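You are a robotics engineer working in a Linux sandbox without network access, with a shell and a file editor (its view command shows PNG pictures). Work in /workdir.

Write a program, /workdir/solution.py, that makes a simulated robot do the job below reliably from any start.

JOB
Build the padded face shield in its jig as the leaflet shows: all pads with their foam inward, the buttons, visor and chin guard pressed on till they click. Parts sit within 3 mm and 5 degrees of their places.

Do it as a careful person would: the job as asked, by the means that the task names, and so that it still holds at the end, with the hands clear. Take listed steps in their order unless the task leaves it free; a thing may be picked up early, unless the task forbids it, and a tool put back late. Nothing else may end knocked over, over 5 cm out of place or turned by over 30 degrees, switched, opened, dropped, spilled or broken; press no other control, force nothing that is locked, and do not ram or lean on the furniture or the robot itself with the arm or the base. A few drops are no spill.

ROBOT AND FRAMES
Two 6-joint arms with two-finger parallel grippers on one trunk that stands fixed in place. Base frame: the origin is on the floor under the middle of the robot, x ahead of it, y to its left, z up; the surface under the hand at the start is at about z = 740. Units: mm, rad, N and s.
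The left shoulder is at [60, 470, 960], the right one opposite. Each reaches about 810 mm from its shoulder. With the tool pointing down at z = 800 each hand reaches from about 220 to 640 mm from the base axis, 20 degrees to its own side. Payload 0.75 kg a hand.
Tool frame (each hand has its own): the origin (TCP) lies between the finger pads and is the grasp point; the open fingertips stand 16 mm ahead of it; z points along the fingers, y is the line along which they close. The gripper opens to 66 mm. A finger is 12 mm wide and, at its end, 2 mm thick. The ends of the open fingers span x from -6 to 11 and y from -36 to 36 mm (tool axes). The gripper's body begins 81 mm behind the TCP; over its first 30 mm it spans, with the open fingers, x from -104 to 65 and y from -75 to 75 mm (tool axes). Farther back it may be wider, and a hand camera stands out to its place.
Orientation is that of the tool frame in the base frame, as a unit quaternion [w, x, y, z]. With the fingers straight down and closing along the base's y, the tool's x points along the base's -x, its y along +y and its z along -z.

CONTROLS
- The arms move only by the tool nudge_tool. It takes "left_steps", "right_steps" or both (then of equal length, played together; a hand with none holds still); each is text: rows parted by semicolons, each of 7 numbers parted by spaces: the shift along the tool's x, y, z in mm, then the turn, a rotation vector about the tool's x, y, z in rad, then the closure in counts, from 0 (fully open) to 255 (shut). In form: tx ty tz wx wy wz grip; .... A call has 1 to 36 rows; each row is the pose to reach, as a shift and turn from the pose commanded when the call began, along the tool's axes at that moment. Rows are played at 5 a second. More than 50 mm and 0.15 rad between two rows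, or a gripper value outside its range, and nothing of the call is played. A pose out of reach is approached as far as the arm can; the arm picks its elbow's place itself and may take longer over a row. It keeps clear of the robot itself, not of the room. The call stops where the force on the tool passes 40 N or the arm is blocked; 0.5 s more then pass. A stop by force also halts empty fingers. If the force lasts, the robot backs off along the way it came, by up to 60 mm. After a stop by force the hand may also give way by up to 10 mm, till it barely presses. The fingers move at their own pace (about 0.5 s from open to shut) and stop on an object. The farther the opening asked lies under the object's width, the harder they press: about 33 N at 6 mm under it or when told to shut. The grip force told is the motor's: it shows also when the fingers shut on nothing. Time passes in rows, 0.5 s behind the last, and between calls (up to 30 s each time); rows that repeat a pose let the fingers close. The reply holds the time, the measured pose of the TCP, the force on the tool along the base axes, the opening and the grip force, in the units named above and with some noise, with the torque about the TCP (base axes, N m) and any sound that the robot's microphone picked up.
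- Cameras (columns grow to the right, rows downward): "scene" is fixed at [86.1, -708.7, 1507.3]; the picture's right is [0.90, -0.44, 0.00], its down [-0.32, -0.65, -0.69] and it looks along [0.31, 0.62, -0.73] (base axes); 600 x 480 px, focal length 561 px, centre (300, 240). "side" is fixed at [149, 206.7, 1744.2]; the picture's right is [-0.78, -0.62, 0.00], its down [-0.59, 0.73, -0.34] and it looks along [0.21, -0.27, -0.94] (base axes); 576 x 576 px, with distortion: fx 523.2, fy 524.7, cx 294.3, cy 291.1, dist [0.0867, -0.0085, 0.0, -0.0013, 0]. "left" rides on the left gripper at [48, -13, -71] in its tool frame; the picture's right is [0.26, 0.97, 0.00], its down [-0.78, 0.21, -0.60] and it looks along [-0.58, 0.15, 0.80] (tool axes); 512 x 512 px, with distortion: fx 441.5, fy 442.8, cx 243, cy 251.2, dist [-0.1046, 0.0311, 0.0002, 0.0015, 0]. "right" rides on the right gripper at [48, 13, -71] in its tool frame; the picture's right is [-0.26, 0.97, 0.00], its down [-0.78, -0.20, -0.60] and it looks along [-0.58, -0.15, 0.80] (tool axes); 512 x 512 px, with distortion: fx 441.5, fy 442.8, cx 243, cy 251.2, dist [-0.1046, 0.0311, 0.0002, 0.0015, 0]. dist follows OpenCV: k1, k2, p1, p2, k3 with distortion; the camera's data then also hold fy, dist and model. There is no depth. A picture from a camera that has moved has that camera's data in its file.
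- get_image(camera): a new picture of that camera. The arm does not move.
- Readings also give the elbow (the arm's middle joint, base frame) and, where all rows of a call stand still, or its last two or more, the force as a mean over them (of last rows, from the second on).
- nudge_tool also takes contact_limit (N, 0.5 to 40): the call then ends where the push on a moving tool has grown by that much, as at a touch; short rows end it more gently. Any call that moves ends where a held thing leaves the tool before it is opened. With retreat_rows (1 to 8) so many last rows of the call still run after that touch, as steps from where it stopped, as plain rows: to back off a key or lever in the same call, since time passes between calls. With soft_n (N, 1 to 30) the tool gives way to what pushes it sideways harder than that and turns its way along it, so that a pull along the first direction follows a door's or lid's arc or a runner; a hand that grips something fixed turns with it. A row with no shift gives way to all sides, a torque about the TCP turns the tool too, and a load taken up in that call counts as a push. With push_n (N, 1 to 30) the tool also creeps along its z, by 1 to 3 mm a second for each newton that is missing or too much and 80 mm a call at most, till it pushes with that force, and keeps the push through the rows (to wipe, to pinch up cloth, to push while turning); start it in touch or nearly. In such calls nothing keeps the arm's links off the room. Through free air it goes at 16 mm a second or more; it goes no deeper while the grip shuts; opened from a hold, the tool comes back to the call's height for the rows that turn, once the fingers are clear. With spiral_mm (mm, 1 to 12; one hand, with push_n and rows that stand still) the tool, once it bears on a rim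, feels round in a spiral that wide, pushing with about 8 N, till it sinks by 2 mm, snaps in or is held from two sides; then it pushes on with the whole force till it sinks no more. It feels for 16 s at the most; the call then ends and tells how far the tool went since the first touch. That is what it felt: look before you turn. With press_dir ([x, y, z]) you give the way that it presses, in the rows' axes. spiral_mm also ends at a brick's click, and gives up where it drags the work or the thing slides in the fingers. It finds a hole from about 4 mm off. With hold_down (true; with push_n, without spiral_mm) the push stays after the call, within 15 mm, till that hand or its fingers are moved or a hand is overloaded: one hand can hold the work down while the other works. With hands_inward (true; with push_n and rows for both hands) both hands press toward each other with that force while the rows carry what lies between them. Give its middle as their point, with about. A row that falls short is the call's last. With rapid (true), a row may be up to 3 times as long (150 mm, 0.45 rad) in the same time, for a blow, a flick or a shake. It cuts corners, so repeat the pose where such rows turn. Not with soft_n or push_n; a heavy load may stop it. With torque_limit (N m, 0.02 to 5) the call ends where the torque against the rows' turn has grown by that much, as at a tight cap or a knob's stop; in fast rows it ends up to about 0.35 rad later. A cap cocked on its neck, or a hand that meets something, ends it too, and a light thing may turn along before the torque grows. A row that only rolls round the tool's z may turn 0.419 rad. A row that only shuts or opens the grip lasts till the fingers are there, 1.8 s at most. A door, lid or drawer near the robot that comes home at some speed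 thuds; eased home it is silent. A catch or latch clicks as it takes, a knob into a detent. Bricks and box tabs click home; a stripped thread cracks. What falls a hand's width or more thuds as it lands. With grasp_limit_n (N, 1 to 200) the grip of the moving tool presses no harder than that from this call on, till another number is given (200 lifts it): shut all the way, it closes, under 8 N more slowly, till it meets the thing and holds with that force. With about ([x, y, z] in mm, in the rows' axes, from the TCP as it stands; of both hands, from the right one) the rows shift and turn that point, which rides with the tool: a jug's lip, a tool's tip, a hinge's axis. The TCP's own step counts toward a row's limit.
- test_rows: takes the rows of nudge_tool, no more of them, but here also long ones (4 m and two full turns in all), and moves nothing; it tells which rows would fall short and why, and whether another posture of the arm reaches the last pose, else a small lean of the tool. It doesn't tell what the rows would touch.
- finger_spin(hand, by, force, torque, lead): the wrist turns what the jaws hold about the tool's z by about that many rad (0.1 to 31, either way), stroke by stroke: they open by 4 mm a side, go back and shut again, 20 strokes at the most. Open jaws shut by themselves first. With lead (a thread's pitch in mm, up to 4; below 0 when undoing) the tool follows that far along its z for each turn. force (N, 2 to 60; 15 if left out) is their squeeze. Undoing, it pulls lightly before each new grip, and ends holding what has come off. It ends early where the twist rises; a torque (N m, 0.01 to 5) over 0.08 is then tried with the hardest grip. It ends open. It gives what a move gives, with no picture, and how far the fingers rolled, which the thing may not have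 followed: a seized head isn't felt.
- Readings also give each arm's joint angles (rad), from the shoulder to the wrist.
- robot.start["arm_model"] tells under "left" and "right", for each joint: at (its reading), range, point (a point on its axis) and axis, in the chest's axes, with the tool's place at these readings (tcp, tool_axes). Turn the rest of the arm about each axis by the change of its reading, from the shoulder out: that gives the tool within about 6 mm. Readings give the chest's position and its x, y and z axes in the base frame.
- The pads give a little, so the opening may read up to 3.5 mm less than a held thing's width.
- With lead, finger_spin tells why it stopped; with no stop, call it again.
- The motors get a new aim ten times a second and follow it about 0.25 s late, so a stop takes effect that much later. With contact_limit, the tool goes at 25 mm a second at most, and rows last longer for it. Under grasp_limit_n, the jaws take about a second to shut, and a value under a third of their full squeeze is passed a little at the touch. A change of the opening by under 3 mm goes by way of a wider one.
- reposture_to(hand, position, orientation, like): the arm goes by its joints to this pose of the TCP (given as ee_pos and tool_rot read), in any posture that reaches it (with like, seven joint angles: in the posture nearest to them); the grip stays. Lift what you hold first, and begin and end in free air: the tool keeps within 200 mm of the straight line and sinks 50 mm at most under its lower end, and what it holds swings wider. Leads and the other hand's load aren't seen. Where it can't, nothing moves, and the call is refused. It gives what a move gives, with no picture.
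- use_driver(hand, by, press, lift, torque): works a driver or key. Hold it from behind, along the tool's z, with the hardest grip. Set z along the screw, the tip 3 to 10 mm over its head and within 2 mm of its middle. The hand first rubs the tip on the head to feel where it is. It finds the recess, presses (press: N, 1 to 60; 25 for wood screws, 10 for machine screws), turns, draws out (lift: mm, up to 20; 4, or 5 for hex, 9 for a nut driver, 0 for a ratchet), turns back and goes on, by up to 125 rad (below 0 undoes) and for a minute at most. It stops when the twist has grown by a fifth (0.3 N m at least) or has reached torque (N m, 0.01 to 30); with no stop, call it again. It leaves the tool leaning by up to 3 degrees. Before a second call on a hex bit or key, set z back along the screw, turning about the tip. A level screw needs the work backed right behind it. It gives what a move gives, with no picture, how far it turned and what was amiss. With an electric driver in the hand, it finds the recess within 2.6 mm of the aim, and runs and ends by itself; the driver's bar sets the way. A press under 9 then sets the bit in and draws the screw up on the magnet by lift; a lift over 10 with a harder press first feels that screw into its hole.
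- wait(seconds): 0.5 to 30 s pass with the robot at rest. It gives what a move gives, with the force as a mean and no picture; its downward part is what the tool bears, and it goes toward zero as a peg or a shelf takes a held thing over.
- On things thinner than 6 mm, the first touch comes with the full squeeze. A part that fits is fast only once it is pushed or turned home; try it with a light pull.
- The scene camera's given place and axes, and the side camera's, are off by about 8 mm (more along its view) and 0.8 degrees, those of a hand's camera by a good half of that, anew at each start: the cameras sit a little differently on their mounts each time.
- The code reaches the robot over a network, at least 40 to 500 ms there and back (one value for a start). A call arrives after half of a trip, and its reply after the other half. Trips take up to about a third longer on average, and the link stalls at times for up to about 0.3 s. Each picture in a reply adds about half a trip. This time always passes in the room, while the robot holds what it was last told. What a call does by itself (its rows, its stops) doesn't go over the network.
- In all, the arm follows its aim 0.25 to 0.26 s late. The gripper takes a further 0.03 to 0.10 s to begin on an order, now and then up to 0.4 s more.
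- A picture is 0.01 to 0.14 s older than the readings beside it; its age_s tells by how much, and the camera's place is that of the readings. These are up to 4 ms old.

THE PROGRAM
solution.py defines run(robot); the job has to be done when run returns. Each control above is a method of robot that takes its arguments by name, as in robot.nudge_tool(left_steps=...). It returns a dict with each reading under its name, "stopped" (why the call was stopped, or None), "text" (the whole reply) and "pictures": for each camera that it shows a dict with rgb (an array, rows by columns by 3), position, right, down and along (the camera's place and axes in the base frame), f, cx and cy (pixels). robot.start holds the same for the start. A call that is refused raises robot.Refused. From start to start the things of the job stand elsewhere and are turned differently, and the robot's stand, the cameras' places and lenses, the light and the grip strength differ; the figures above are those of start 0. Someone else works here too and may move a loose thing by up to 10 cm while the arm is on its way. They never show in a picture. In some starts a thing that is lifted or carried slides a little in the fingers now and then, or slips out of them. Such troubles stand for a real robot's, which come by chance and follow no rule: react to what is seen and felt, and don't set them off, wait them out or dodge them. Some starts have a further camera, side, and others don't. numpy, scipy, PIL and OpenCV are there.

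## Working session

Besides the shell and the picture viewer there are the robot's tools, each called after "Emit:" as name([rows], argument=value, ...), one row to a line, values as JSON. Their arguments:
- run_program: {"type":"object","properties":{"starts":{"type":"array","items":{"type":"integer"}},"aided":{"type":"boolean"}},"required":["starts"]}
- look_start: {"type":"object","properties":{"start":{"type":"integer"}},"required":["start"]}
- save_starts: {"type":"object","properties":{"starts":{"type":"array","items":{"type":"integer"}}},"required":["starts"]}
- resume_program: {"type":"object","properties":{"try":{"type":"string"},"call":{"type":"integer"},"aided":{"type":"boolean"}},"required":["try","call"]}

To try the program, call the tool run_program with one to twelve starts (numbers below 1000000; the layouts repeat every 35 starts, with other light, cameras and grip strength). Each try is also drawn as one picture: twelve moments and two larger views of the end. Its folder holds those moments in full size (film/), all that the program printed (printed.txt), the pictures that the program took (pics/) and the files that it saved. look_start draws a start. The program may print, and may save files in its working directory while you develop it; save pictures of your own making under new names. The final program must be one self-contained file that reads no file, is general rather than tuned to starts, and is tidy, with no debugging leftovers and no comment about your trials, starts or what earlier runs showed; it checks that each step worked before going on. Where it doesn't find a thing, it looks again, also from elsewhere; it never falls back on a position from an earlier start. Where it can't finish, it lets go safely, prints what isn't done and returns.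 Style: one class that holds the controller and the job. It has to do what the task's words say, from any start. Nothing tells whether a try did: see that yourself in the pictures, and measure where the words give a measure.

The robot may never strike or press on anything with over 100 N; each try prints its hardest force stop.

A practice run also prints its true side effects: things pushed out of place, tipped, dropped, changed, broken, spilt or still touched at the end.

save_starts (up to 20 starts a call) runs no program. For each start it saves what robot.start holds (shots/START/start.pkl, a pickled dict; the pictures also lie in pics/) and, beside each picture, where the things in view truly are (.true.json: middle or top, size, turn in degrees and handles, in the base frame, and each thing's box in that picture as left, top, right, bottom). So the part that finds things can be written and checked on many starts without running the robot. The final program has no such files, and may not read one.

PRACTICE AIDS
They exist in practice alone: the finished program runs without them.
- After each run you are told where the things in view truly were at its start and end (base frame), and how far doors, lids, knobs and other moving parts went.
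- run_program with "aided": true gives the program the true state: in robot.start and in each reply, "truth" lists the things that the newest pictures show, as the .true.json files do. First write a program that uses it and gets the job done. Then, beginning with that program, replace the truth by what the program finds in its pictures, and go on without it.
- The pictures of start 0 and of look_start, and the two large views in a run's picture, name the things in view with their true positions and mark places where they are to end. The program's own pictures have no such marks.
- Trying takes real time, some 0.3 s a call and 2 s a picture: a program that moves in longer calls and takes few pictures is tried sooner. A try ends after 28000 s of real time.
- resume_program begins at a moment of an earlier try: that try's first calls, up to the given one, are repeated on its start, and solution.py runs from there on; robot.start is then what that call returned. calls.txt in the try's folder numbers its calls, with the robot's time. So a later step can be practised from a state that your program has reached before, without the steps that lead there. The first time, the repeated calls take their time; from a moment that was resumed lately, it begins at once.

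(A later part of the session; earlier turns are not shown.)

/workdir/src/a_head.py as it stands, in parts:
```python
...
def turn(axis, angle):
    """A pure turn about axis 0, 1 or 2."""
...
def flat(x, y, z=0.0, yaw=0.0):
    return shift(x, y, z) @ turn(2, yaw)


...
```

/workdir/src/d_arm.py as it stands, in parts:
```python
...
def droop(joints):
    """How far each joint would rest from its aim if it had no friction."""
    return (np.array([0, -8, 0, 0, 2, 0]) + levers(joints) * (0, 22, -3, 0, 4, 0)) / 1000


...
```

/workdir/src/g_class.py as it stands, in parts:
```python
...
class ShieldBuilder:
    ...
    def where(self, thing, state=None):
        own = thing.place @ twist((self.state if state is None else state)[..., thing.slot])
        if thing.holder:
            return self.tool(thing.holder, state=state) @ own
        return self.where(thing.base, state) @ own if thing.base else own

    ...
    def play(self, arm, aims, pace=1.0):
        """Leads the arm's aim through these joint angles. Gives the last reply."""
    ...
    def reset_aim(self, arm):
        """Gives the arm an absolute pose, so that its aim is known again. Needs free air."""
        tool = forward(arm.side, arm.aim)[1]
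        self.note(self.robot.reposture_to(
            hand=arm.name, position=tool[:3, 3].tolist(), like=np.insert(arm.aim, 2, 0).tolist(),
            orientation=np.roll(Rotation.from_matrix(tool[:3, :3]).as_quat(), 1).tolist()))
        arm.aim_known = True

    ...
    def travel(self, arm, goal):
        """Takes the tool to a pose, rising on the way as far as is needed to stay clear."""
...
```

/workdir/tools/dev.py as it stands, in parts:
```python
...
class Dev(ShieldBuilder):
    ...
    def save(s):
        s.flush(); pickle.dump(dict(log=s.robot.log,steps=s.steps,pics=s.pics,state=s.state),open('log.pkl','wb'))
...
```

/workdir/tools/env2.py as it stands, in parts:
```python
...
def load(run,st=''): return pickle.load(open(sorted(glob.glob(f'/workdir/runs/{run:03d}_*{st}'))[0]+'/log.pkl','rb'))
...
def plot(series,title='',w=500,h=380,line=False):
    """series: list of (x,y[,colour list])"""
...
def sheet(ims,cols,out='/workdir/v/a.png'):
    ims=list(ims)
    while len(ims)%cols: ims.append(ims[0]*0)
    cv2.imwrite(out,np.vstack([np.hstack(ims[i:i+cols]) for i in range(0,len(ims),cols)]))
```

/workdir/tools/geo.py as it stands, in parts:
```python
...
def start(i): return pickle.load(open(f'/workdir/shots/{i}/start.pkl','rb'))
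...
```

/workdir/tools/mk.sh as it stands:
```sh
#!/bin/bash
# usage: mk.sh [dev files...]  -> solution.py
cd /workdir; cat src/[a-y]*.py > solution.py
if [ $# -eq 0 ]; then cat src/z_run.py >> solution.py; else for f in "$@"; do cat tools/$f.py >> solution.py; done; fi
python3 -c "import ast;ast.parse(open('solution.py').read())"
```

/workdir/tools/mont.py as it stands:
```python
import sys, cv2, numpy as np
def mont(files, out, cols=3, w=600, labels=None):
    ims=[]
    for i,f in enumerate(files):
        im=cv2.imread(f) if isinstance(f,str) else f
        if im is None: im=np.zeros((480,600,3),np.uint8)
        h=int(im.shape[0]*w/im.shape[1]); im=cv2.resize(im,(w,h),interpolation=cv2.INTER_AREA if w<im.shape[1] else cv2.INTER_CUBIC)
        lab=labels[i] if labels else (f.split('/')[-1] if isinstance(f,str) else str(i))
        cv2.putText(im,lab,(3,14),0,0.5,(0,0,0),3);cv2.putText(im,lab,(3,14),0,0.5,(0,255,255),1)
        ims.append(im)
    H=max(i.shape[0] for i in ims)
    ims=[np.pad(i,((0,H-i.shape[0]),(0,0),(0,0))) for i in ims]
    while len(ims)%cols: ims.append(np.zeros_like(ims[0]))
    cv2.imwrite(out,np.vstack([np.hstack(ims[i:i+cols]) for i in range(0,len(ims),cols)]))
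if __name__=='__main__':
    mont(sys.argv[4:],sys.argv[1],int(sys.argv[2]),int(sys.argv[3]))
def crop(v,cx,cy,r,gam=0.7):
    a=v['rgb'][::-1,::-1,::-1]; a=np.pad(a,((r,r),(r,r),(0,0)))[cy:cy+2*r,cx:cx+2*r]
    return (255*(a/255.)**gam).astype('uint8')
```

```bash
cd /workdir; cat > /tmp/a.py <<'E'
exec(open('/workdir/tools/env2.py').read())
D=load(13)
f=lambda v:' '.join('%5.1f'%x for x in v*1000)
for s in D['steps'][:70]:
    _,q,ch,aim,q2,_,a0=s
    print(f(ch),'|',f(aim-a0),'|',f(q2-q),'|',f(q2-aim))
E
python3 /tmp/a.py
```

```text
 -0.0  70.3   0.0  16.1 -66.3 -12.4 |   0.0  70.3   0.0  16.1 -72.3 -12.4 |   2.0  72.0  -5.0  17.0 -60.0 -11.0 |  -1.2  11.5   5.8  -2.7   7.3   3.0
 -0.0  -0.0  -0.0  -4.3  -0.0  -0.0 |   0.0   0.0   0.0  -8.3   0.0   0.0 |   0.0   0.0   0.0  -7.0  -7.0   0.0 |  -1.2  11.5   5.8  -1.3   0.3   3.0
 -0.0  -0.0   0.0  -0.0   7.0   4.3 |   0.0   0.0   0.0   0.0  13.0   8.3 |   0.0   0.0  -2.0  -2.0   6.0   0.0 |  -1.2  11.5   3.8  -3.3  -6.7  -5.3
 -0.0   1.4   0.0   2.0   2.6  -0.0 |   0.0   1.4   0.0   6.0   2.6   0.0 |   0.0   2.0   0.0   7.0  10.0   4.0 |  -1.2  12.2   3.8  -2.3   0.7  -1.3
 -0.0   0.0  -0.0  -3.8  -5.7  -0.0 |   0.0   0.0   0.0  -7.8 -11.7   0.0 |   0.0   0.0   0.0  -7.0  -3.0   5.0 |  -1.2  12.2   3.8  -1.5   9.5   3.7
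 -0.0   0.0  -0.0   1.9  -2.4  -4.0 |   0.0   0.0   0.0   5.9  -2.4  -8.0 |   0.0   0.0   0.0   6.0 -14.0 -11.0 |  -1.2  12.2   3.8  -1.4  -2.2   0.7
 -0.0   0.0  -0.0  -2.9   9.6   4.8 |   0.0   0.0   0.0  -6.9  15.6   8.8 |   0.0   1.0   0.0  -7.0  14.0   6.0 |  -1.2  13.2   3.8  -1.5  -3.8  -2.1
 -0.0   0.0  -1.7   2.6  -0.0  -0.0 |   0.0   0.0  -1.7   6.6   0.0   0.0 |   0.0   0.0   0.0   3.0   5.0   0.0 |  -1.2  13.2   5.4  -5.1   1.2  -2.1
 -0.0  -0.0  -0.0  -0.0  -9.0  -0.0 |   0.0   0.0   0.0   0.0 -15.0   0.0 |   0.0   0.0   0.0   7.0  -9.0  -4.0 |  -1.2  13.2   5.4   1.9   7.3  -6.1
 -0.0  -0.0  -0.0  -4.3  -0.0  -0.0 |   0.0   0.0   0.0  -8.3   0.0   0.0 |   0.0   0.0   0.0  -9.0  -7.0   7.0 |  -1.2  13.2   5.4   1.2   0.3   0.9
 -0.0  -0.0  -0.0   1.9   4.2  -0.0 |   0.0   0.0   0.0   5.9  10.2   0.0 |   0.0   0.0   0.0   4.0   0.0   0.0 |  -1.2  13.2   5.4  -0.7  -9.9   0.9
 -0.0  -0.0   0.0  -0.0   4.2  -4.3 |   0.0   0.0   0.0   0.0   4.2  -8.3 |   0.0   0.0   0.0   0.0   7.0  -5.0 |  -1.2  13.2   5.4  -0.7  -7.1   4.2
 -0.0   0.0  -0.7  -2.9  -0.0  -0.0 |   0.0   0.0  -0.7  -6.9   0.0   0.0 |   0.0   0.0   0.0  -2.0   4.0  -4.0 |  -1.2  13.2   6.2   4.2  -3.1   0.2
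 -0.0   0.0  -2.3  -1.5  -0.0   4.8 |   0.0   0.0  -2.3  -1.5   0.0   8.8 |   0.0   0.0  -1.0   0.0   3.0   0.0 |  -1.2  13.2   7.5   5.7  -0.1  -8.6
 -0.0  -0.0  -0.0  -1.9  -6.4   6.1 |   0.0   0.0   0.0  -1.9 -12.4   6.1 |   0.0   0.0  -2.0  -9.0   0.0  14.0 |  -1.2  13.2   5.5  -1.3  12.3  -0.7
 -0.0   0.0   0.0   6.1  -3.3  -6.5 |   0.0   0.0   0.0  10.1  -3.3 -10.5 |   0.0   0.0   0.0   7.0  -7.0  -7.0 |  -1.2  13.2   5.5  -4.5   8.7   2.8
 -0.0   2.0  -0.0  -0.0  -0.0  -0.0 |   0.0   2.0   0.0   0.0   0.0   0.0 |   0.0   0.0   0.0   0.0  -2.0   0.0 |  -1.2  11.1   5.5  -4.5   6.7   2.8
 -0.0  -0.0  -0.0  -0.0   3.7  -0.0 |   0.0   0.0   0.0   0.0   9.7   0.0 |   0.0   0.0   0.0   2.0   6.0   0.0 |  -1.2  11.1   5.5  -2.5   3.0   2.8
 -0.0  -0.0  -0.0  -1.5  -0.0  -0.0 |   0.0   0.0   0.0  -5.5   0.0   0.0 |   0.0   2.0  -2.0  -3.0   0.0   0.0 |  -1.2  13.1   3.5   0.1   3.0   2.8
 -0.0  -0.0  -0.0   4.1   5.2  -0.0 |   0.0   0.0   0.0   8.1   5.2   0.0 |   0.0   0.0   0.0   1.0   7.0   0.0 |  -1.2  13.1   3.5  -7.0   4.8   2.8
 -0.0  -0.0  -0.0   2.5  -0.0  -0.0 |   0.0   0.0   0.0   2.5   0.0   0.0 |   0.0   0.0   0.0   2.0   0.0   0.0 |  -1.2  13.1   3.5  -7.4   4.8   2.8
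 -0.0  -0.0  -0.0   1.1  -0.0  -0.0 |   0.0   0.0   0.0   1.1   0.0   0.0 |   2.0   0.0  -2.0   9.0  -2.0  -3.0 |   0.8  13.1   1.5   0.5   2.8  -0.2
 -0.0   0.0  -0.0 -11.5   3.7   5.0 |   0.0   0.0   0.0 -15.5   3.7   9.0 |   0.0   2.0   0.0 -14.0   0.0   7.0 |   0.8  15.1   1.5   2.1  -1.0  -2.2
 -0.0  -0.0  -0.0  -0.0   1.8  -0.0 |   0.0   0.0   0.0   0.0   1.8   0.0 |   0.0   0.0   0.0   0.0   0.0   0.0 |   0.8  15.1   1.5   2.1  -2.7  -2.2
 -0.0  -0.0  -0.0  -0.0   1.8  -0.0 |   0.0   0.0   0.0   0.0   1.8   0.0 |   0.0   0.0   2.0   0.0   0.0   0.0 |   0.8  15.1   3.5   2.1  -4.5  -2.2
 -0.0   2.1  -2.5  -0.0  -0.0  -0.0 |   0.0   2.1  -2.5   0.0   0.0   0.0 |   0.0   0.0   0.0   0.0   0.0   0.0 |   0.8  13.0   6.0   2.1  -4.5  -2.2
 -0.0   3.9  -0.0  -0.0  -5.9  -0.0 |   0.0   3.9   0.0   0.0 -11.9   0.0 |   0.0   0.0   0.0   0.0   0.0   0.0 |   0.8   9.2   6.0   2.1   7.3  -2.2
 -0.0  -0.0  17.2  -0.0 -33.1  -0.0 |   0.0   0.0  23.2   0.0 -33.1   0.0 |   0.0   3.0   7.0   0.0 -25.0   0.0 |   0.8  12.2 -10.2   2.1  15.4  -2.2
 -0.0  -0.0  12.6  -0.0 -15.8  -0.0 |   0.0   0.0  12.6   0.0 -15.8   0.0 |   0.0   2.0  14.0   0.0 -22.0   0.0 |   0.8  14.2  -8.7   2.1   9.2  -2.2
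 -0.0   1.9  -0.0  -0.0  -0.0  -0.0 |   0.0   1.9   0.0   0.0   0.0   0.0 |   0.0   4.0   0.0  -2.0  -2.0   0.0 |   0.8  16.3  -8.7   0.1   7.2  -2.2
 -0.0  62.0   0.0 -19.4 -58.5  39.0 |   0.0  62.0   0.0 -19.4 -58.5  39.0 |   2.0  64.0  -4.0 -20.0 -54.0  40.0 |  -1.5  15.9   0.7   8.8  12.2  -7.5
 -0.0   0.9  -0.0  -4.1  -0.0  -0.0 |   0.0   0.9   0.0  -4.1   0.0   0.0 |   0.0   0.0   0.0   0.0   0.0   0.0 |  -1.5  15.1   0.7  13.0  12.2  -7.5
 -0.0   0.9  -0.0  -4.1  -0.0  -0.0 |   0.0   0.9   0.0  -4.1   0.0   0.0 |   0.0   0.0   0.0  -5.0  -3.0   0.0 |  -1.5  14.2   0.7  12.1   9.2  -7.5
 -0.0  -0.0  -0.0  -0.0   3.1  -0.0 |   0.0   0.0   0.0   0.0   9.1   0.0 |   0.0   0.0   0.0  -3.0  -2.0   2.0 |  -1.5  14.2   0.7   9.1  -1.9  -5.5
 -0.0  -0.0  -0.0   1.9   4.5  -0.0 |   0.0   0.0   0.0   5.9   4.5   0.0 |   0.0   2.0   0.0   0.0  15.0   2.0 |  -1.5  16.2   0.7   3.2   8.6  -3.5
 -0.0   0.0  -0.0   1.5  -9.2  -0.0 |   0.0   0.0   0.0   1.5 -15.2   0.0 |   0.0   0.0   0.0   1.0 -19.0   0.0 |  -1.5  16.2   0.7   2.7   4.8  -3.5
 -0.0  -0.0  -0.0  -0.0   7.8  -0.0 |   0.0   0.0   0.0   0.0  13.8   0.0 |   0.0   0.0   0.0   0.0  11.0   0.0 |  -1.5  16.2   0.7   2.7   2.0  -3.5
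 -0.0   0.0  -1.2   1.2  -0.0  -0.0 |   0.0   0.0  -1.2   1.2   0.0   0.0 |   0.0   0.0   0.0   0.0   0.0   3.0 |  -1.5  16.2   1.8   1.4   2.0  -0.5
 -0.0   0.0  -0.0  -8.5  -0.0   5.5 |   0.0   0.0   0.0 -12.5   0.0   5.5 |   0.0   0.0   0.0  -7.0   1.0   4.0 |  -1.5  16.2   1.8   7.0   3.0  -2.0
 -0.0  -0.0  -1.1  -1.2  -0.0  -0.0 |   0.0   0.0  -1.1  -1.2   0.0   0.0 |   0.0   0.0   0.0   0.0   0.0   0.0 |  -1.5  16.2   2.9   8.2   3.0  -2.0
 -0.0  -0.0  -1.1  -1.2  -0.0  -0.0 |   0.0   0.0  -1.1  -1.2   0.0   0.0 |   0.0   0.0   0.0   0.0  -1.0   0.0 |  -1.5  16.2   4.0   9.3   2.0  -2.0
 -0.0   0.0  -0.0  -1.7  -0.0   1.5 |   0.0   0.0   0.0  -1.7   0.0   1.5 |   0.0   0.0   0.0  -7.0   0.0   0.0 |  -1.5  16.2   4.0   4.1   2.0  -3.5
 -0.0  -0.0   0.0   3.2  -0.0   1.5 |   0.0   0.0   0.0   7.2   0.0   1.5 |   0.0   0.0  -1.0   2.0   3.0   3.0 |  -1.5  16.2   3.0  -1.1   5.0  -1.9
 -0.0   0.0  -1.3   3.0  -0.0  -3.3 |   0.0   0.0  -1.3   3.0   0.0  -7.3 |   0.0   2.0   0.0   7.0   0.0 -10.0 |  -1.5  18.2   4.3   2.9   5.0  -4.6
 -0.0   0.0  -2.3  -1.9  -0.0   3.6 |   0.0   0.0  -2.3  -5.9   0.0   7.6 |   0.0   0.0  -2.0   2.0   0.0   0.0 |  -1.5  18.2   4.6  10.9   5.0 -12.2
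 -0.0   0.0  -0.9  -3.3  -0.0   3.6 |   0.0   0.0  -0.9  -3.3   0.0   3.6 |   0.0   0.0   0.0  -9.0  -3.0  15.0 |  -1.5  18.2   5.5   5.2   2.0  -0.9
 -0.0  -0.0  -2.4  20.6  -0.0 -19.9 |   0.0   0.0  -2.4  24.6   0.0 -23.9 |   0.0   0.0  -2.0  21.0   1.0 -24.0 |  -1.5  18.2   5.9   1.6   3.0  -1.0
 -0.0  -0.0  -1.0   1.7  -0.0  -0.0 |   0.0   0.0  -1.0   1.7   0.0   0.0 |   0.0   0.0   0.0   2.0   0.0   0.0 |  -1.5  18.2   6.9   1.9   3.0  -1.0
 -0.0  -0.0  -1.0  -0.0  -0.0  -0.0 |   0.0   0.0  -1.0   0.0   0.0   0.0 |   0.0   0.0  -2.0   0.0   0.0   0.0 |  -1.5  18.2   5.9   1.9   3.0  -1.0
 -0.0  -0.0   0.0  -2.5   5.7  -0.0 |   0.0   0.0   0.0  -6.5   5.7   0.0 |   0.0   0.0  -1.0  -5.0   4.0   0.0 |  -1.5  18.2   4.9   3.4   1.3  -1.0
 -0.0   0.0   0.0   2.0   2.6  -0.0 |   0.0   0.0   0.0   6.0   2.6   0.0 |   0.0   0.0  -6.0   5.0   5.0  -2.0 |  -1.5  18.2  -1.1   2.4   3.7  -3.0
 -0.0   2.0  -0.0  -0.0   4.6  -0.0 |   0.0   2.1   0.0   0.0   4.6   0.0 |   0.0   0.0   6.0   2.0  -2.0   0.0 |  -1.5  16.2   4.9   4.4  -3.0  -3.0
 -0.0  -0.0  -0.0  -3.0  -0.0  -0.0 |   0.0   0.0   0.0  -7.0   0.0   0.0 |   0.0   0.0  -2.0  -2.0   6.0   2.0 |  -1.5  16.2   2.9   9.3   3.0  -1.0
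 -0.0  -0.0  -1.1  -0.0  -0.0  -0.0 |   0.0   0.0  -1.1   0.0   0.0   0.0 |   0.0   0.0   0.0   0.0   1.0   0.0 |  -1.5  16.2   4.0   9.3   4.0  -1.0
 -0.0  -0.0  -1.5  -0.0  -0.0  -0.0 |   0.0   0.0  -1.5   0.0   0.0   0.0 |   0.0   2.0   0.0   0.0   0.0   0.0 |  -1.5  18.2   5.5   9.3   4.0  -1.0
 -0.0  -0.0  -2.5  -0.0  -0.0  -0.0 |   0.0   0.0  -2.5   0.0   0.0   0.0 |   0.0   0.0  -5.0  -2.0   2.0  -4.0 |  -1.5  18.2   3.1   7.3   6.0  -5.0
 -0.0  -0.0  -0.0   2.5  -0.0  -0.0 |   0.0   0.0   0.0   6.5   0.0   0.0 |   0.0   0.0   0.0   0.0  -2.0   6.0 |  -1.5  18.2   3.1   0.8   4.0   1.0
 -0.0   1.3  -0.0  -0.0  -0.0  -0.0 |   0.0   1.3   0.0   0.0   0.0   0.0 |   0.0   0.0   0.0   0.0  -3.0   1.0 |  -1.5  16.8   3.1   0.8   1.0   2.0
 -0.0   3.7  -0.0  -0.0  -0.0  -0.0 |   0.0   3.7   0.0   0.0   0.0   0.0 |   0.0   0.0   5.0  -3.0  -5.0   6.0 |  -1.5  13.1   8.1  -2.2  -4.0   8.0
 -0.0   8.2  -4.3  -0.0  -0.0  -0.0 |   0.0   8.2  -4.3   0.0   0.0   0.0 |   2.0   8.0  -7.0   5.0   7.0 -13.0 |   0.5  13.0   5.3   2.8   3.0  -5.0
 -0.0   0.0  19.0 -22.1 -26.9  27.6 |   0.0   0.0  25.0 -26.1 -32.9  31.6 |   0.0   0.0  12.0 -19.0 -26.0  23.0 |   0.5  13.0  -7.7   9.9   9.9 -13.6
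 -0.0  -0.0  15.5  -9.7 -13.7  12.7 |   0.0   0.0  15.5  -9.7 -13.7  12.7 |   0.0   2.0  16.0  -9.0 -14.0  16.0 |   0.5  15.0  -7.2  10.6   9.6 -10.3
 -0.0  69.9  17.3  29.5 -80.7 -31.3 |   0.0 104.6  17.3  29.5 -86.7 -35.3 |   0.0  74.0  16.0  28.0 -75.0 -22.0 |  -0.5   8.1  -0.6  -3.7   6.9   0.5
 -0.0  -0.0  -0.0   1.9  -6.2  -9.3 |   0.0   0.0   0.0   1.9  -6.2  -9.3 |   0.0   5.0   0.0   3.0  -5.0  -2.0 |  -0.5  13.1  -0.6  -2.6   8.1   7.7
 -0.0  -0.0 -15.9  -7.3  21.1  -0.7 |   0.0   0.0 -21.9 -11.3  27.1  -0.7 |   0.0   0.0  -9.0  -7.0  10.0  -7.0 |  -0.5  13.1  12.3   1.7  -9.0   1.4
 -0.0  -0.0  -5.0  -0.0   7.7   3.8 |   0.0   0.0  -5.0   0.0   7.7   7.8 |   0.0   0.0 -12.0  -3.0  21.0   0.0 |  -0.5  13.1   5.3  -1.3   4.3  -6.4
 -0.0  -0.0  -0.8  -0.0  -0.0   6.3 |   0.0   0.0  -0.8   0.0   0.0   6.3 |   0.0   0.0  -2.0   3.0   0.0   2.0 |  -0.5  13.1   4.1   1.7   4.3 -10.7
 -0.0   1.1   0.0  -2.3  -0.0   4.6 |   0.0   1.2   0.0  -2.3   0.0   4.6 |   0.0   0.0   0.0  -5.0   0.0  10.0 |  -0.5  11.9   4.1  -0.9   4.3  -5.3
 -0.0   1.1   0.0   1.2  -0.0  -2.4 |   0.0   1.1   0.0   5.2   0.0  -6.4 |   0.0   0.0   0.0   4.0   0.0  -2.0 |  -0.5  10.8   4.1  -2.1   4.3  -0.9
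 -0.0   1.1  -0.0  -1.6  -0.0  -1.0 |   0.0   1.1   0.0  -5.6   0.0  -1.0 |   0.0   1.0   0.0  -2.0   0.0   0.0 |  -0.5  10.7   4.1   1.5   4.3   0.2
```

```bash
cd /workdir; cat > tools/x3.py <<'E'
def run(robot):
    b=Dev(robot); R=[]
    try:
        rng=np.random.default_rng(int(robot.start['left_ee_pos'][0]*10))
        for a in b.arms: b.reset_aim(a)
        for A,B in (b.arms,b.arms[::-1]):
          b.travel(B,flat(300,-450*B.side,1050)@turn(1,np.pi))
          for q0 in ([0.83,0.5,1.1,0.3,1.3,0.3],[0.83,0.8,0.6,-0.5,1.2,1.3],[0.8,0.2,1.7,0.5,0.8,-1.3]):
            q0=np.array(q0); b.play(A,[q0])
            for i in range(70):
                q=A.joints; band=np.array([4,20,8,8,10,7])/1000
                u=np.where(rng.random(6)<0.3,np.sign(q0-q+rng.normal(0,.02,6))*(0.5*band+rng.random(6)*(0.5*band+0.012)),rng.normal(0,0.25,6)*band)
                a0=A.aim; aim=q-droop(q)+u; b.play(A,[aim]); R.append((A.name,q,a0,aim,A.joints))
    finally: b.save(); pickle.dump(R,open('R.pkl','wb'))
E
tools/mk.sh dev x3
```

```text
(no output)
```

Emit:
run_program(starts=[2,5], aided=true)

```text
start 2: the program ran to its end; ended at 414 s after 431 calls; force stops 0; side effects: none; picture: runs/014_start2/film.png
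truly, at the start (base frame, mm): shield frame middle [361.0, 318.0, 753.0], turned -173.0 degrees; back strap middle [602.0, 263.0, 747.0], turned -157.0 degrees; wide pad middle [393.0, -267.0, 749.0], turned 103.0 degrees; wide pad middle [546.0, -312.0, 749.0], turned -154.0 degrees; wide pad middle [434.0, -364.0, 749.0], turned 175.0 degrees; wide pad middle [320.0, -200.0, 749.0], turned 105.0 degrees; temple pad middle [416.0, -134.0, 749.0], turned -134.0 degrees; temple pad middle [352.0, -360.0, 749.0], turned 53.0 degrees; strap button middle [250.0, -16.0, 746.0], turned 155.0 degrees; strap button middle [466.0, -140.0, 746.0], turned 55.0 degrees; shield visor middle [668.0, -247.0, 820.0], turned -83.0 degrees; chin guard middle [630.0, -50.0, 747.0], turned -117.0 degrees; clip packet middle [410.0, -530.0, 751.0], turned -95.0 degrees; ear saver bundle middle [320.0, -580.0, 750.0], turned -86.0 degrees; pad packet middle [510.0, -590.0, 751.0], turned -95.0 degrees
truly, at the end (base frame, mm): shield frame middle [361.0, 318.0, 753.0], turned -173.0 degrees; back strap middle [602.0, 263.0, 747.0], turned -157.0 degrees; wide pad middle [393.0, -267.0, 749.0], turned 103.0 degrees; wide pad middle [546.0, -312.0, 749.0], turned -154.0 degrees; wide pad middle [434.0, -364.0, 749.0], turned 175.0 degrees; wide pad middle [320.0, -200.0, 749.0], turned 105.0 degrees; temple pad middle [416.0, -134.0, 749.0], turned -134.0 degrees; temple pad middle [352.0, -360.0, 749.0], turned 53.0 degrees; strap button middle [250.0, -16.0, 746.0], turned 155.0 degrees; strap button middle [466.0, -140.0, 746.0], turned 55.0 degrees; shield visor middle [668.0, -247.0, 820.0], turned -83.0 degrees; chin guard middle [630.0, -50.0, 747.0], turned -117.0 degrees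; clip packet middle [410.0, -530.0, 751.0], turned -95.0 degrees

start 5: the program ran to its end; ended at 445 s after 432 calls; force stops 0; side effects: none; picture: runs/014_start5/film.png
truly, at the start (base frame, mm): shield frame middle [476.0, 227.0, 753.0], turned 89.0 degrees; back strap middle [685.0, 202.0, 747.0], turned -121.0 degrees; wide pad middle [326.0, -94.0, 749.0], turned 118.0 degrees; wide pad middle [450.0, -529.0, 749.0], turned 132.0 degrees; wide pad middle [480.0, -309.0, 749.0], turned 132.0 degrees; wide pad middle [386.0, -477.0, 749.0], turned -39.0 degrees; temple pad middle [411.0, -278.0, 749.0], turned 119.0 degrees; temple pad middle [691.0, -173.0, 749.0], turned 124.0 degrees; strap button middle [530.0, -263.0, 746.0], turned 37.0 degrees; strap button middle [484.0, 97.0, 746.0], turned 60.0 degrees; shield visor middle [629.0, -328.0, 820.0], turned -96.0 degrees; chin guard middle [437.0, -398.0, 747.0], turned 15.0 degrees
truly, at the end (base frame, mm): shield frame middle [476.0, 227.0, 753.0], turned 89.0 degrees; back strap middle [685.0, 202.0, 747.0], turned -121.0 degrees; wide pad middle [326.0, -94.0, 749.0], turned 118.0 degrees; wide pad middle [450.0, -529.0, 749.0], turned 132.0 degrees; wide pad middle [480.0, -309.0, 749.0], turned 132.0 degrees; wide pad middle [386.0, -477.0, 749.0], turned -39.0 degrees; temple pad middle [411.0, -278.0, 749.0], turned 119.0 degrees; temple pad middle [691.0, -173.0, 749.0], turned 124.0 degrees; strap button middle [530.0, -263.0, 746.0], turned 37.0 degrees; strap button middle [484.0, 97.0, 746.0], turned 60.0 degrees; shield visor middle [629.0, -328.0, 820.0], turned -96.0 degrees; chin guard middle [437.0, -398.0, 747.0], turned 15.0 degrees
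```

```bash
cd /workdir; cat > /tmp/a.py <<'E'
exec(open('/workdir/tools/env2.py').read())
R=sum([pickle.load(open(f,'rb')) for f in sorted(glob.glob('runs/014_*/R.pkl'))],[])
q,a0,a,q2=[np.array([r[k] for r in R]) for k in (1,2,3,4)]; grp=np.arange(len(R))//70%6
u=(a-q+droop(q))*1000; d=(q2-q)*1000
sheet([plot([(u[grp==g,j],d[grp==g,j]) for g in range(6)],str(j),w=600,h=450) for j in range(6)],3)
E
rm -f v/a.png; python3 /tmp/a.py
```

```text
(no output)
```

View /workdir/v/a.png

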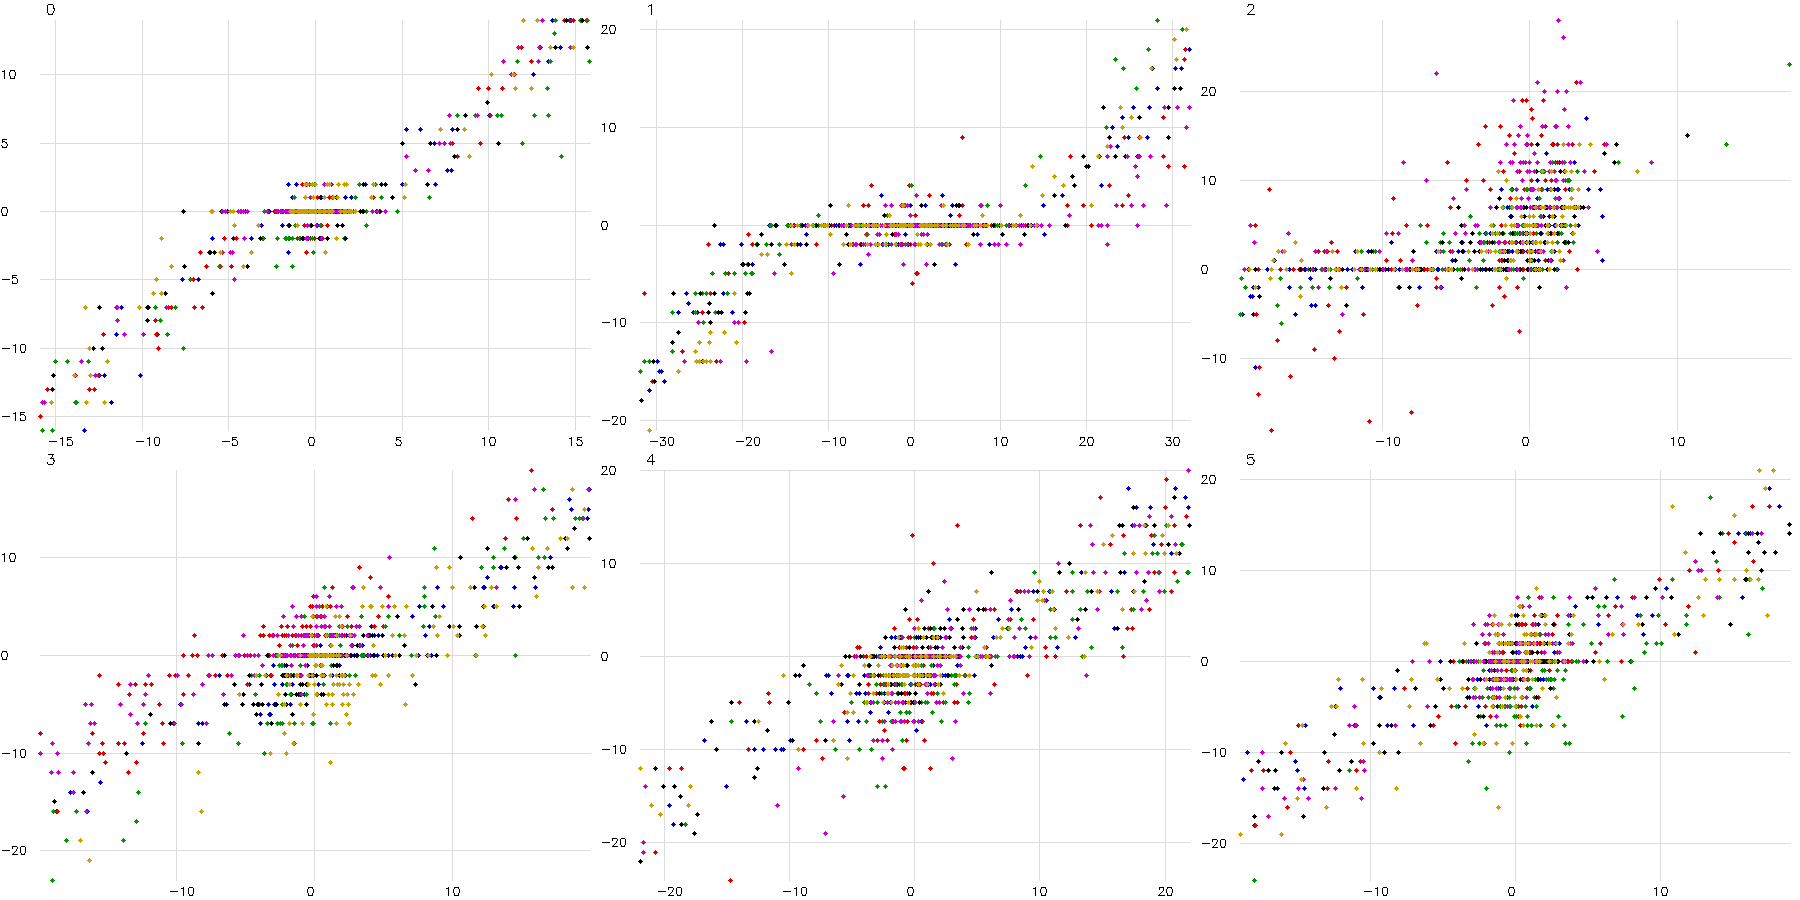

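```bash
cd /workdir; ls; wc -l src/* tools/*; cat tools/mk.sh; cat src/a_head.py src/b_solids.py
```

```text
old
pics
runs
shots
solution.py
src
start0
tools
v
   98 src/a_head.py
  118 src/b_solids.py
  125 src/c_parts.py
  110 src/d_arm.py
  140 src/e_vision.py
  276 src/g_class.py
   70 tools/base.py
   62 tools/dev.py
   13 tools/e1.py
   32 tools/e2.py
   21 tools/e3.py
   19 tools/e4.py
    6 tools/env.py
   28 tools/env2.py
   18 tools/f1.py
   20 tools/f2.py
   20 tools/f3.py
   31 tools/geo.py
    5 tools/mk.sh
   19 tools/mont.py
  119 tools/pm.py
   56 tools/vis0.py
   21 tools/x1.py
   15 tools/x2.py
   14 tools/x3.py
 1456 total
#!/bin/bash
# usage: mk.sh [dev files...]  -> solution.py
cd /workdir; cat src/[a-y]*.py > solution.py
if [ $# -eq 0 ]; then cat src/z_run.py >> solution.py; else for f in "$@"; do cat tools/$f.py >> solution.py; done; fi
python3 -c "import ast;ast.parse(open('solution.py').read())"
"""Builds the padded face shield in its jig with two arms and their hand cameras.

The arms are soft and their readings are off, so everything is measured in pictures: models of the
parts are fitted to the edges that the hand cameras see, and one Kalman filter holds the errors of
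the arms and cameras together with the poses of the parts.  Lengths are in mm, angles in rad.
"""

import functools
import itertools
from types import SimpleNamespace as Record

import cv2
import numpy as np
from scipy.spatial import ConvexHull, cKDTree
from scipy.spatial.transform import Rotation

TABLE = 740.0


# ---------------------------------------------------------------- poses (4 x 4, single or stacked)

def pose(position=(0, 0, 0), axes=np.eye(3)):
    stack = np.broadcast_shapes(np.shape(position)[:-1], np.shape(axes)[:-2])
    matrix = np.zeros(stack + (4, 4))
    matrix[..., :3, :3], matrix[..., :3, 3], matrix[..., 3, 3] = axes, position, 1
    return matrix


def shift(x, y, z):
    return pose(np.stack(np.broadcast_arrays(x, y, z), -1))


def turn(axis, angle):
    """A pure turn about axis 0, 1 or 2."""
    i, j = (axis + 1) % 3, (axis + 2) % 3
    matrix = np.tile(np.eye(4), np.shape(angle) + (1, 1))
    matrix[..., i, i] = matrix[..., j, j] = np.cos(angle)
    matrix[..., j, i], matrix[..., i, j] = np.sin(angle), -np.sin(angle)
    return matrix


def flat(x, y, z=0.0, yaw=0.0):
    return shift(x, y, z) @ turn(2, yaw)


def inverse(matrix):
    axes = np.swapaxes(matrix[..., :3, :3], -1, -2)
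    return pose(-(axes @ matrix[..., :3, 3:])[..., 0], axes)


def twist(vector):
    """The pose given by a shift and a rotation vector."""
    vector = np.array(vector, float)
    axes = Rotation.from_rotvec(vector[..., 3:].reshape(-1, 3)).as_matrix()
    return pose(vector[..., :3], axes.reshape(vector.shape[:-1] + (3, 3)))


def untwist(matrix):
    turns = Rotation.from_matrix(matrix[..., :3, :3].reshape(-1, 3, 3)).as_rotvec()
    return np.concatenate([matrix[..., :3, 3], turns.reshape(matrix.shape[:-2] + (3,))], -1)


def adjoint(matrix):
    """Takes a small twist about this pose to the frame that the pose is given in."""
    axes = matrix[:3, :3]
    return np.block([[axes, np.cross(matrix[:3, 3], axes.T).T], [np.zeros((3, 3)), axes]])


def carry(matrix, points):
    """Rows of points, moved by a pose."""
    axes = np.swapaxes(matrix[..., :3, :3], -1, -2)
    return np.asarray(points, float) @ axes + matrix[..., None, :3, 3]


def heading(matrix):
    return np.arctan2(matrix[..., 1, 0], matrix[..., 0, 0])


def tilt(matrix):
    return np.arccos(np.clip(matrix[..., 2, 2], -1, 1))


def norm(vector):
    return np.linalg.norm(vector, axis=-1)


def unit(vector):
    return vector / (norm(vector)[..., None] + 1e-12)


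def dot(a, b):
    return np.einsum("...i,...i", a, b)


def grid(*axes):
    return np.stack(np.meshgrid(*axes, indexing="ij"), -1)


# ---------------------------------------------------------------- solids made of convex pieces

COLOURS = {"wood": (190, 150, 95), "plate": (205, 203, 185), "blue": (25, 50, 105),
           "green": (25, 105, 35), "red": (140, 22, 18), "yellow": (170, 140, 15),
           "orange": (190, 85, 20), "black": (28, 28, 28), "white": (190, 182, 165),
           "finger": (22, 17, 8), "glass": (135, 125, 100), "rim": (150, 170, 170)}
PAINTS = list(COLOURS)


def block(low, high, bevel=0.0):
    """Corner points of a box with bevelled edges."""
    middle, half = np.add(low, high) / 2, np.subtract(high, low) / 2
    signs = np.array(list(itertools.product((-1, 1), repeat=3)))
    insets = bevel * (1 - np.eye(3)) if bevel else np.zeros((1, 3))
    return np.vstack([middle + signs * (half - inset) for inset in insets])


def bar(start, end, width, bottom, top, bevel=0.55):
    """A box that stands on the line between two points of the plane."""
    along = np.subtract(end, start)
    place = flat(*start, 0, np.arctan2(along[1], along[0]))
    return carry(place, block((0, -width / 2, bottom), (norm(along), width / 2, top), bevel))


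def lathe(middle, profile, sides=20):
    """A round piece from (radius, height) pairs."""
    angles = np.arange(sides) * 2 * np.pi / sides
    return np.array([(middle[0] + r * np.cos(a), middle[1] + r * np.sin(a), z)
                     for r, z in profile for a in angles])


def arc(radii, heights, half_angle, count, centre=0.0):
    """A wall of straight pieces along an arc that bulges toward +x."""
    angles = np.linspace(-half_angle, half_angle, count + 1)
    return [np.array([(centre + r * np.cos(a), r * np.sin(a), z)
                      for r, z, a in itertools.product(radii, heights, ends)])
            for ends in zip(angles, angles[1:])]


def mirrored(pieces):
    return list(pieces) + [piece * (1, -1, 1) for piece in pieces]


def thinned(points, spacing):
    return points[np.unique(np.round(points / spacing), axis=0, return_index=True)[1]]


def convex(points):
    """Corners and planes of the points' hull."""
    hull = ConvexHull(points)
    return Record(corners=points[hull.vertices], planes=np.unique(hull.equations.round(5), axis=0))


def hull_edges(points, spacing):
    """Rows of: a point on an edge of the hull, the edge's way, the normals of its two faces."""
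    hull, rows = ConvexHull(points), []
    normals = hull.equations[:, :3]
    for i, k in itertools.product(range(len(normals)), range(3)):
        j = hull.neighbors[i, k]
        if j > i and normals[i] @ normals[j] < 0.9999:
            a, b = points[np.delete(hull.simplices[i], k)]
            count, way = max(1, round(norm(b - a) / spacing)), unit(b - a)
            rows += [(a + (b - a) * (n + 0.5) / count, way, normals[i], normals[j])
                     for n in range(count)]
    return np.array(rows)


def solid(spacing, lowest_edge=-np.inf, **painted):
    """A model from lists of convex pieces, each under the name of its paint."""
    pieces = [piece for group in painted.values() for piece in group]
    paints = np.array([PAINTS.index(paint) for paint, group in painted.items() for _ in group])
    planes = [convex(piece).planes for piece in pieces]
    middles = np.array([(piece.min(0) + piece.max(0)) / 2 for piece in pieces])
    edges = [hull_edges(piece, spacing) for piece in pieces]
    edge_paints, edges = np.repeat(paints, [len(rows) for rows in edges]), np.vstack(edges)
    used = edges[:, 0, 2] > lowest_edge
    return Record(pieces=pieces, paints=paints, middles=middles, hull=convex(np.vstack(pieces)),
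                  radii=np.array([norm(p - middle).max() for p, middle in zip(pieces, middles)]),
                  planes=np.array([np.resize(p, (max(map(len, planes)), 4)) for p in planes], "f4"),
                  points=edges[used, 0], ways=edges[used, 1], faces=edges[used, 2:],
                  edge_paints=edge_paints[used], cloud=thinned(edges[:, 0], 1.3 * spacing))


def cast(bodies, rays):
    """Depth, paint and index of the first body on each ray; bodies: (solid, pose in the camera)."""
    depth = np.full(len(rays), np.inf)
    paint, owner = np.zeros(len(rays), int), np.full(len(rays), -1)
    for index, (body, place) in enumerate(bodies):
        origin, local = inverse(place)[:3, 3], rays @ place[:3, :3]
        to_middles = body.middles - origin
        ahead = unit(local) @ to_middles.T
        ray, piece = np.nonzero((dot(to_middles, to_middles) - ahead ** 2 < body.radii ** 2)
                                & (ahead > -body.radii))
        slope = np.einsum("nfk,nk->nf", body.planes[piece, :, :3], local[ray].astype("f4"))
        outside = (body.planes[:, :, :3] @ origin + body.planes[:, :, 3]).astype("f4")[piece]
        crossing = -outside / np.where(slope == 0, 1e-9, slope)
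        enter = np.where(slope < 0, crossing, 0).max(1, initial=0)
        leave = np.where(slope >= 0, crossing, np.inf).min(1, initial=np.inf)
        hits = np.flatnonzero((enter < leave) & (enter < depth[ray]))
        hits = hits[np.argsort(-enter[hits])]
        depth[ray[hits]] = enter[hits]
        paint[ray[hits]] = body.paints[piece[hits]]
        owner[ray[hits]] = index
    return depth, paint, owner


def distance_to(shape, places, cloud, cap=30.0):
    """How near the cloud of points comes to a convex shape, at each of its places."""
    corners = carry(places, shape.corners)
    low, high = corners.min(1) - cap, corners.max(1) + cap
    cloud = cloud[((cloud > low.min(0)) & (cloud < high.max(0))).all(1)]
    i, j = np.nonzero(((cloud > low[:, None]) & (cloud < high[:, None])).all(2))
    local = np.einsum("nk,nkj->nj", cloud[j] - places[i, :3, 3], places[i, :3, :3])
    least = np.full(len(places), cap)
    np.minimum.at(least, i, (local @ shape.planes[:, :3].T + shape.planes[:, 3]).max(1))
    return least
```

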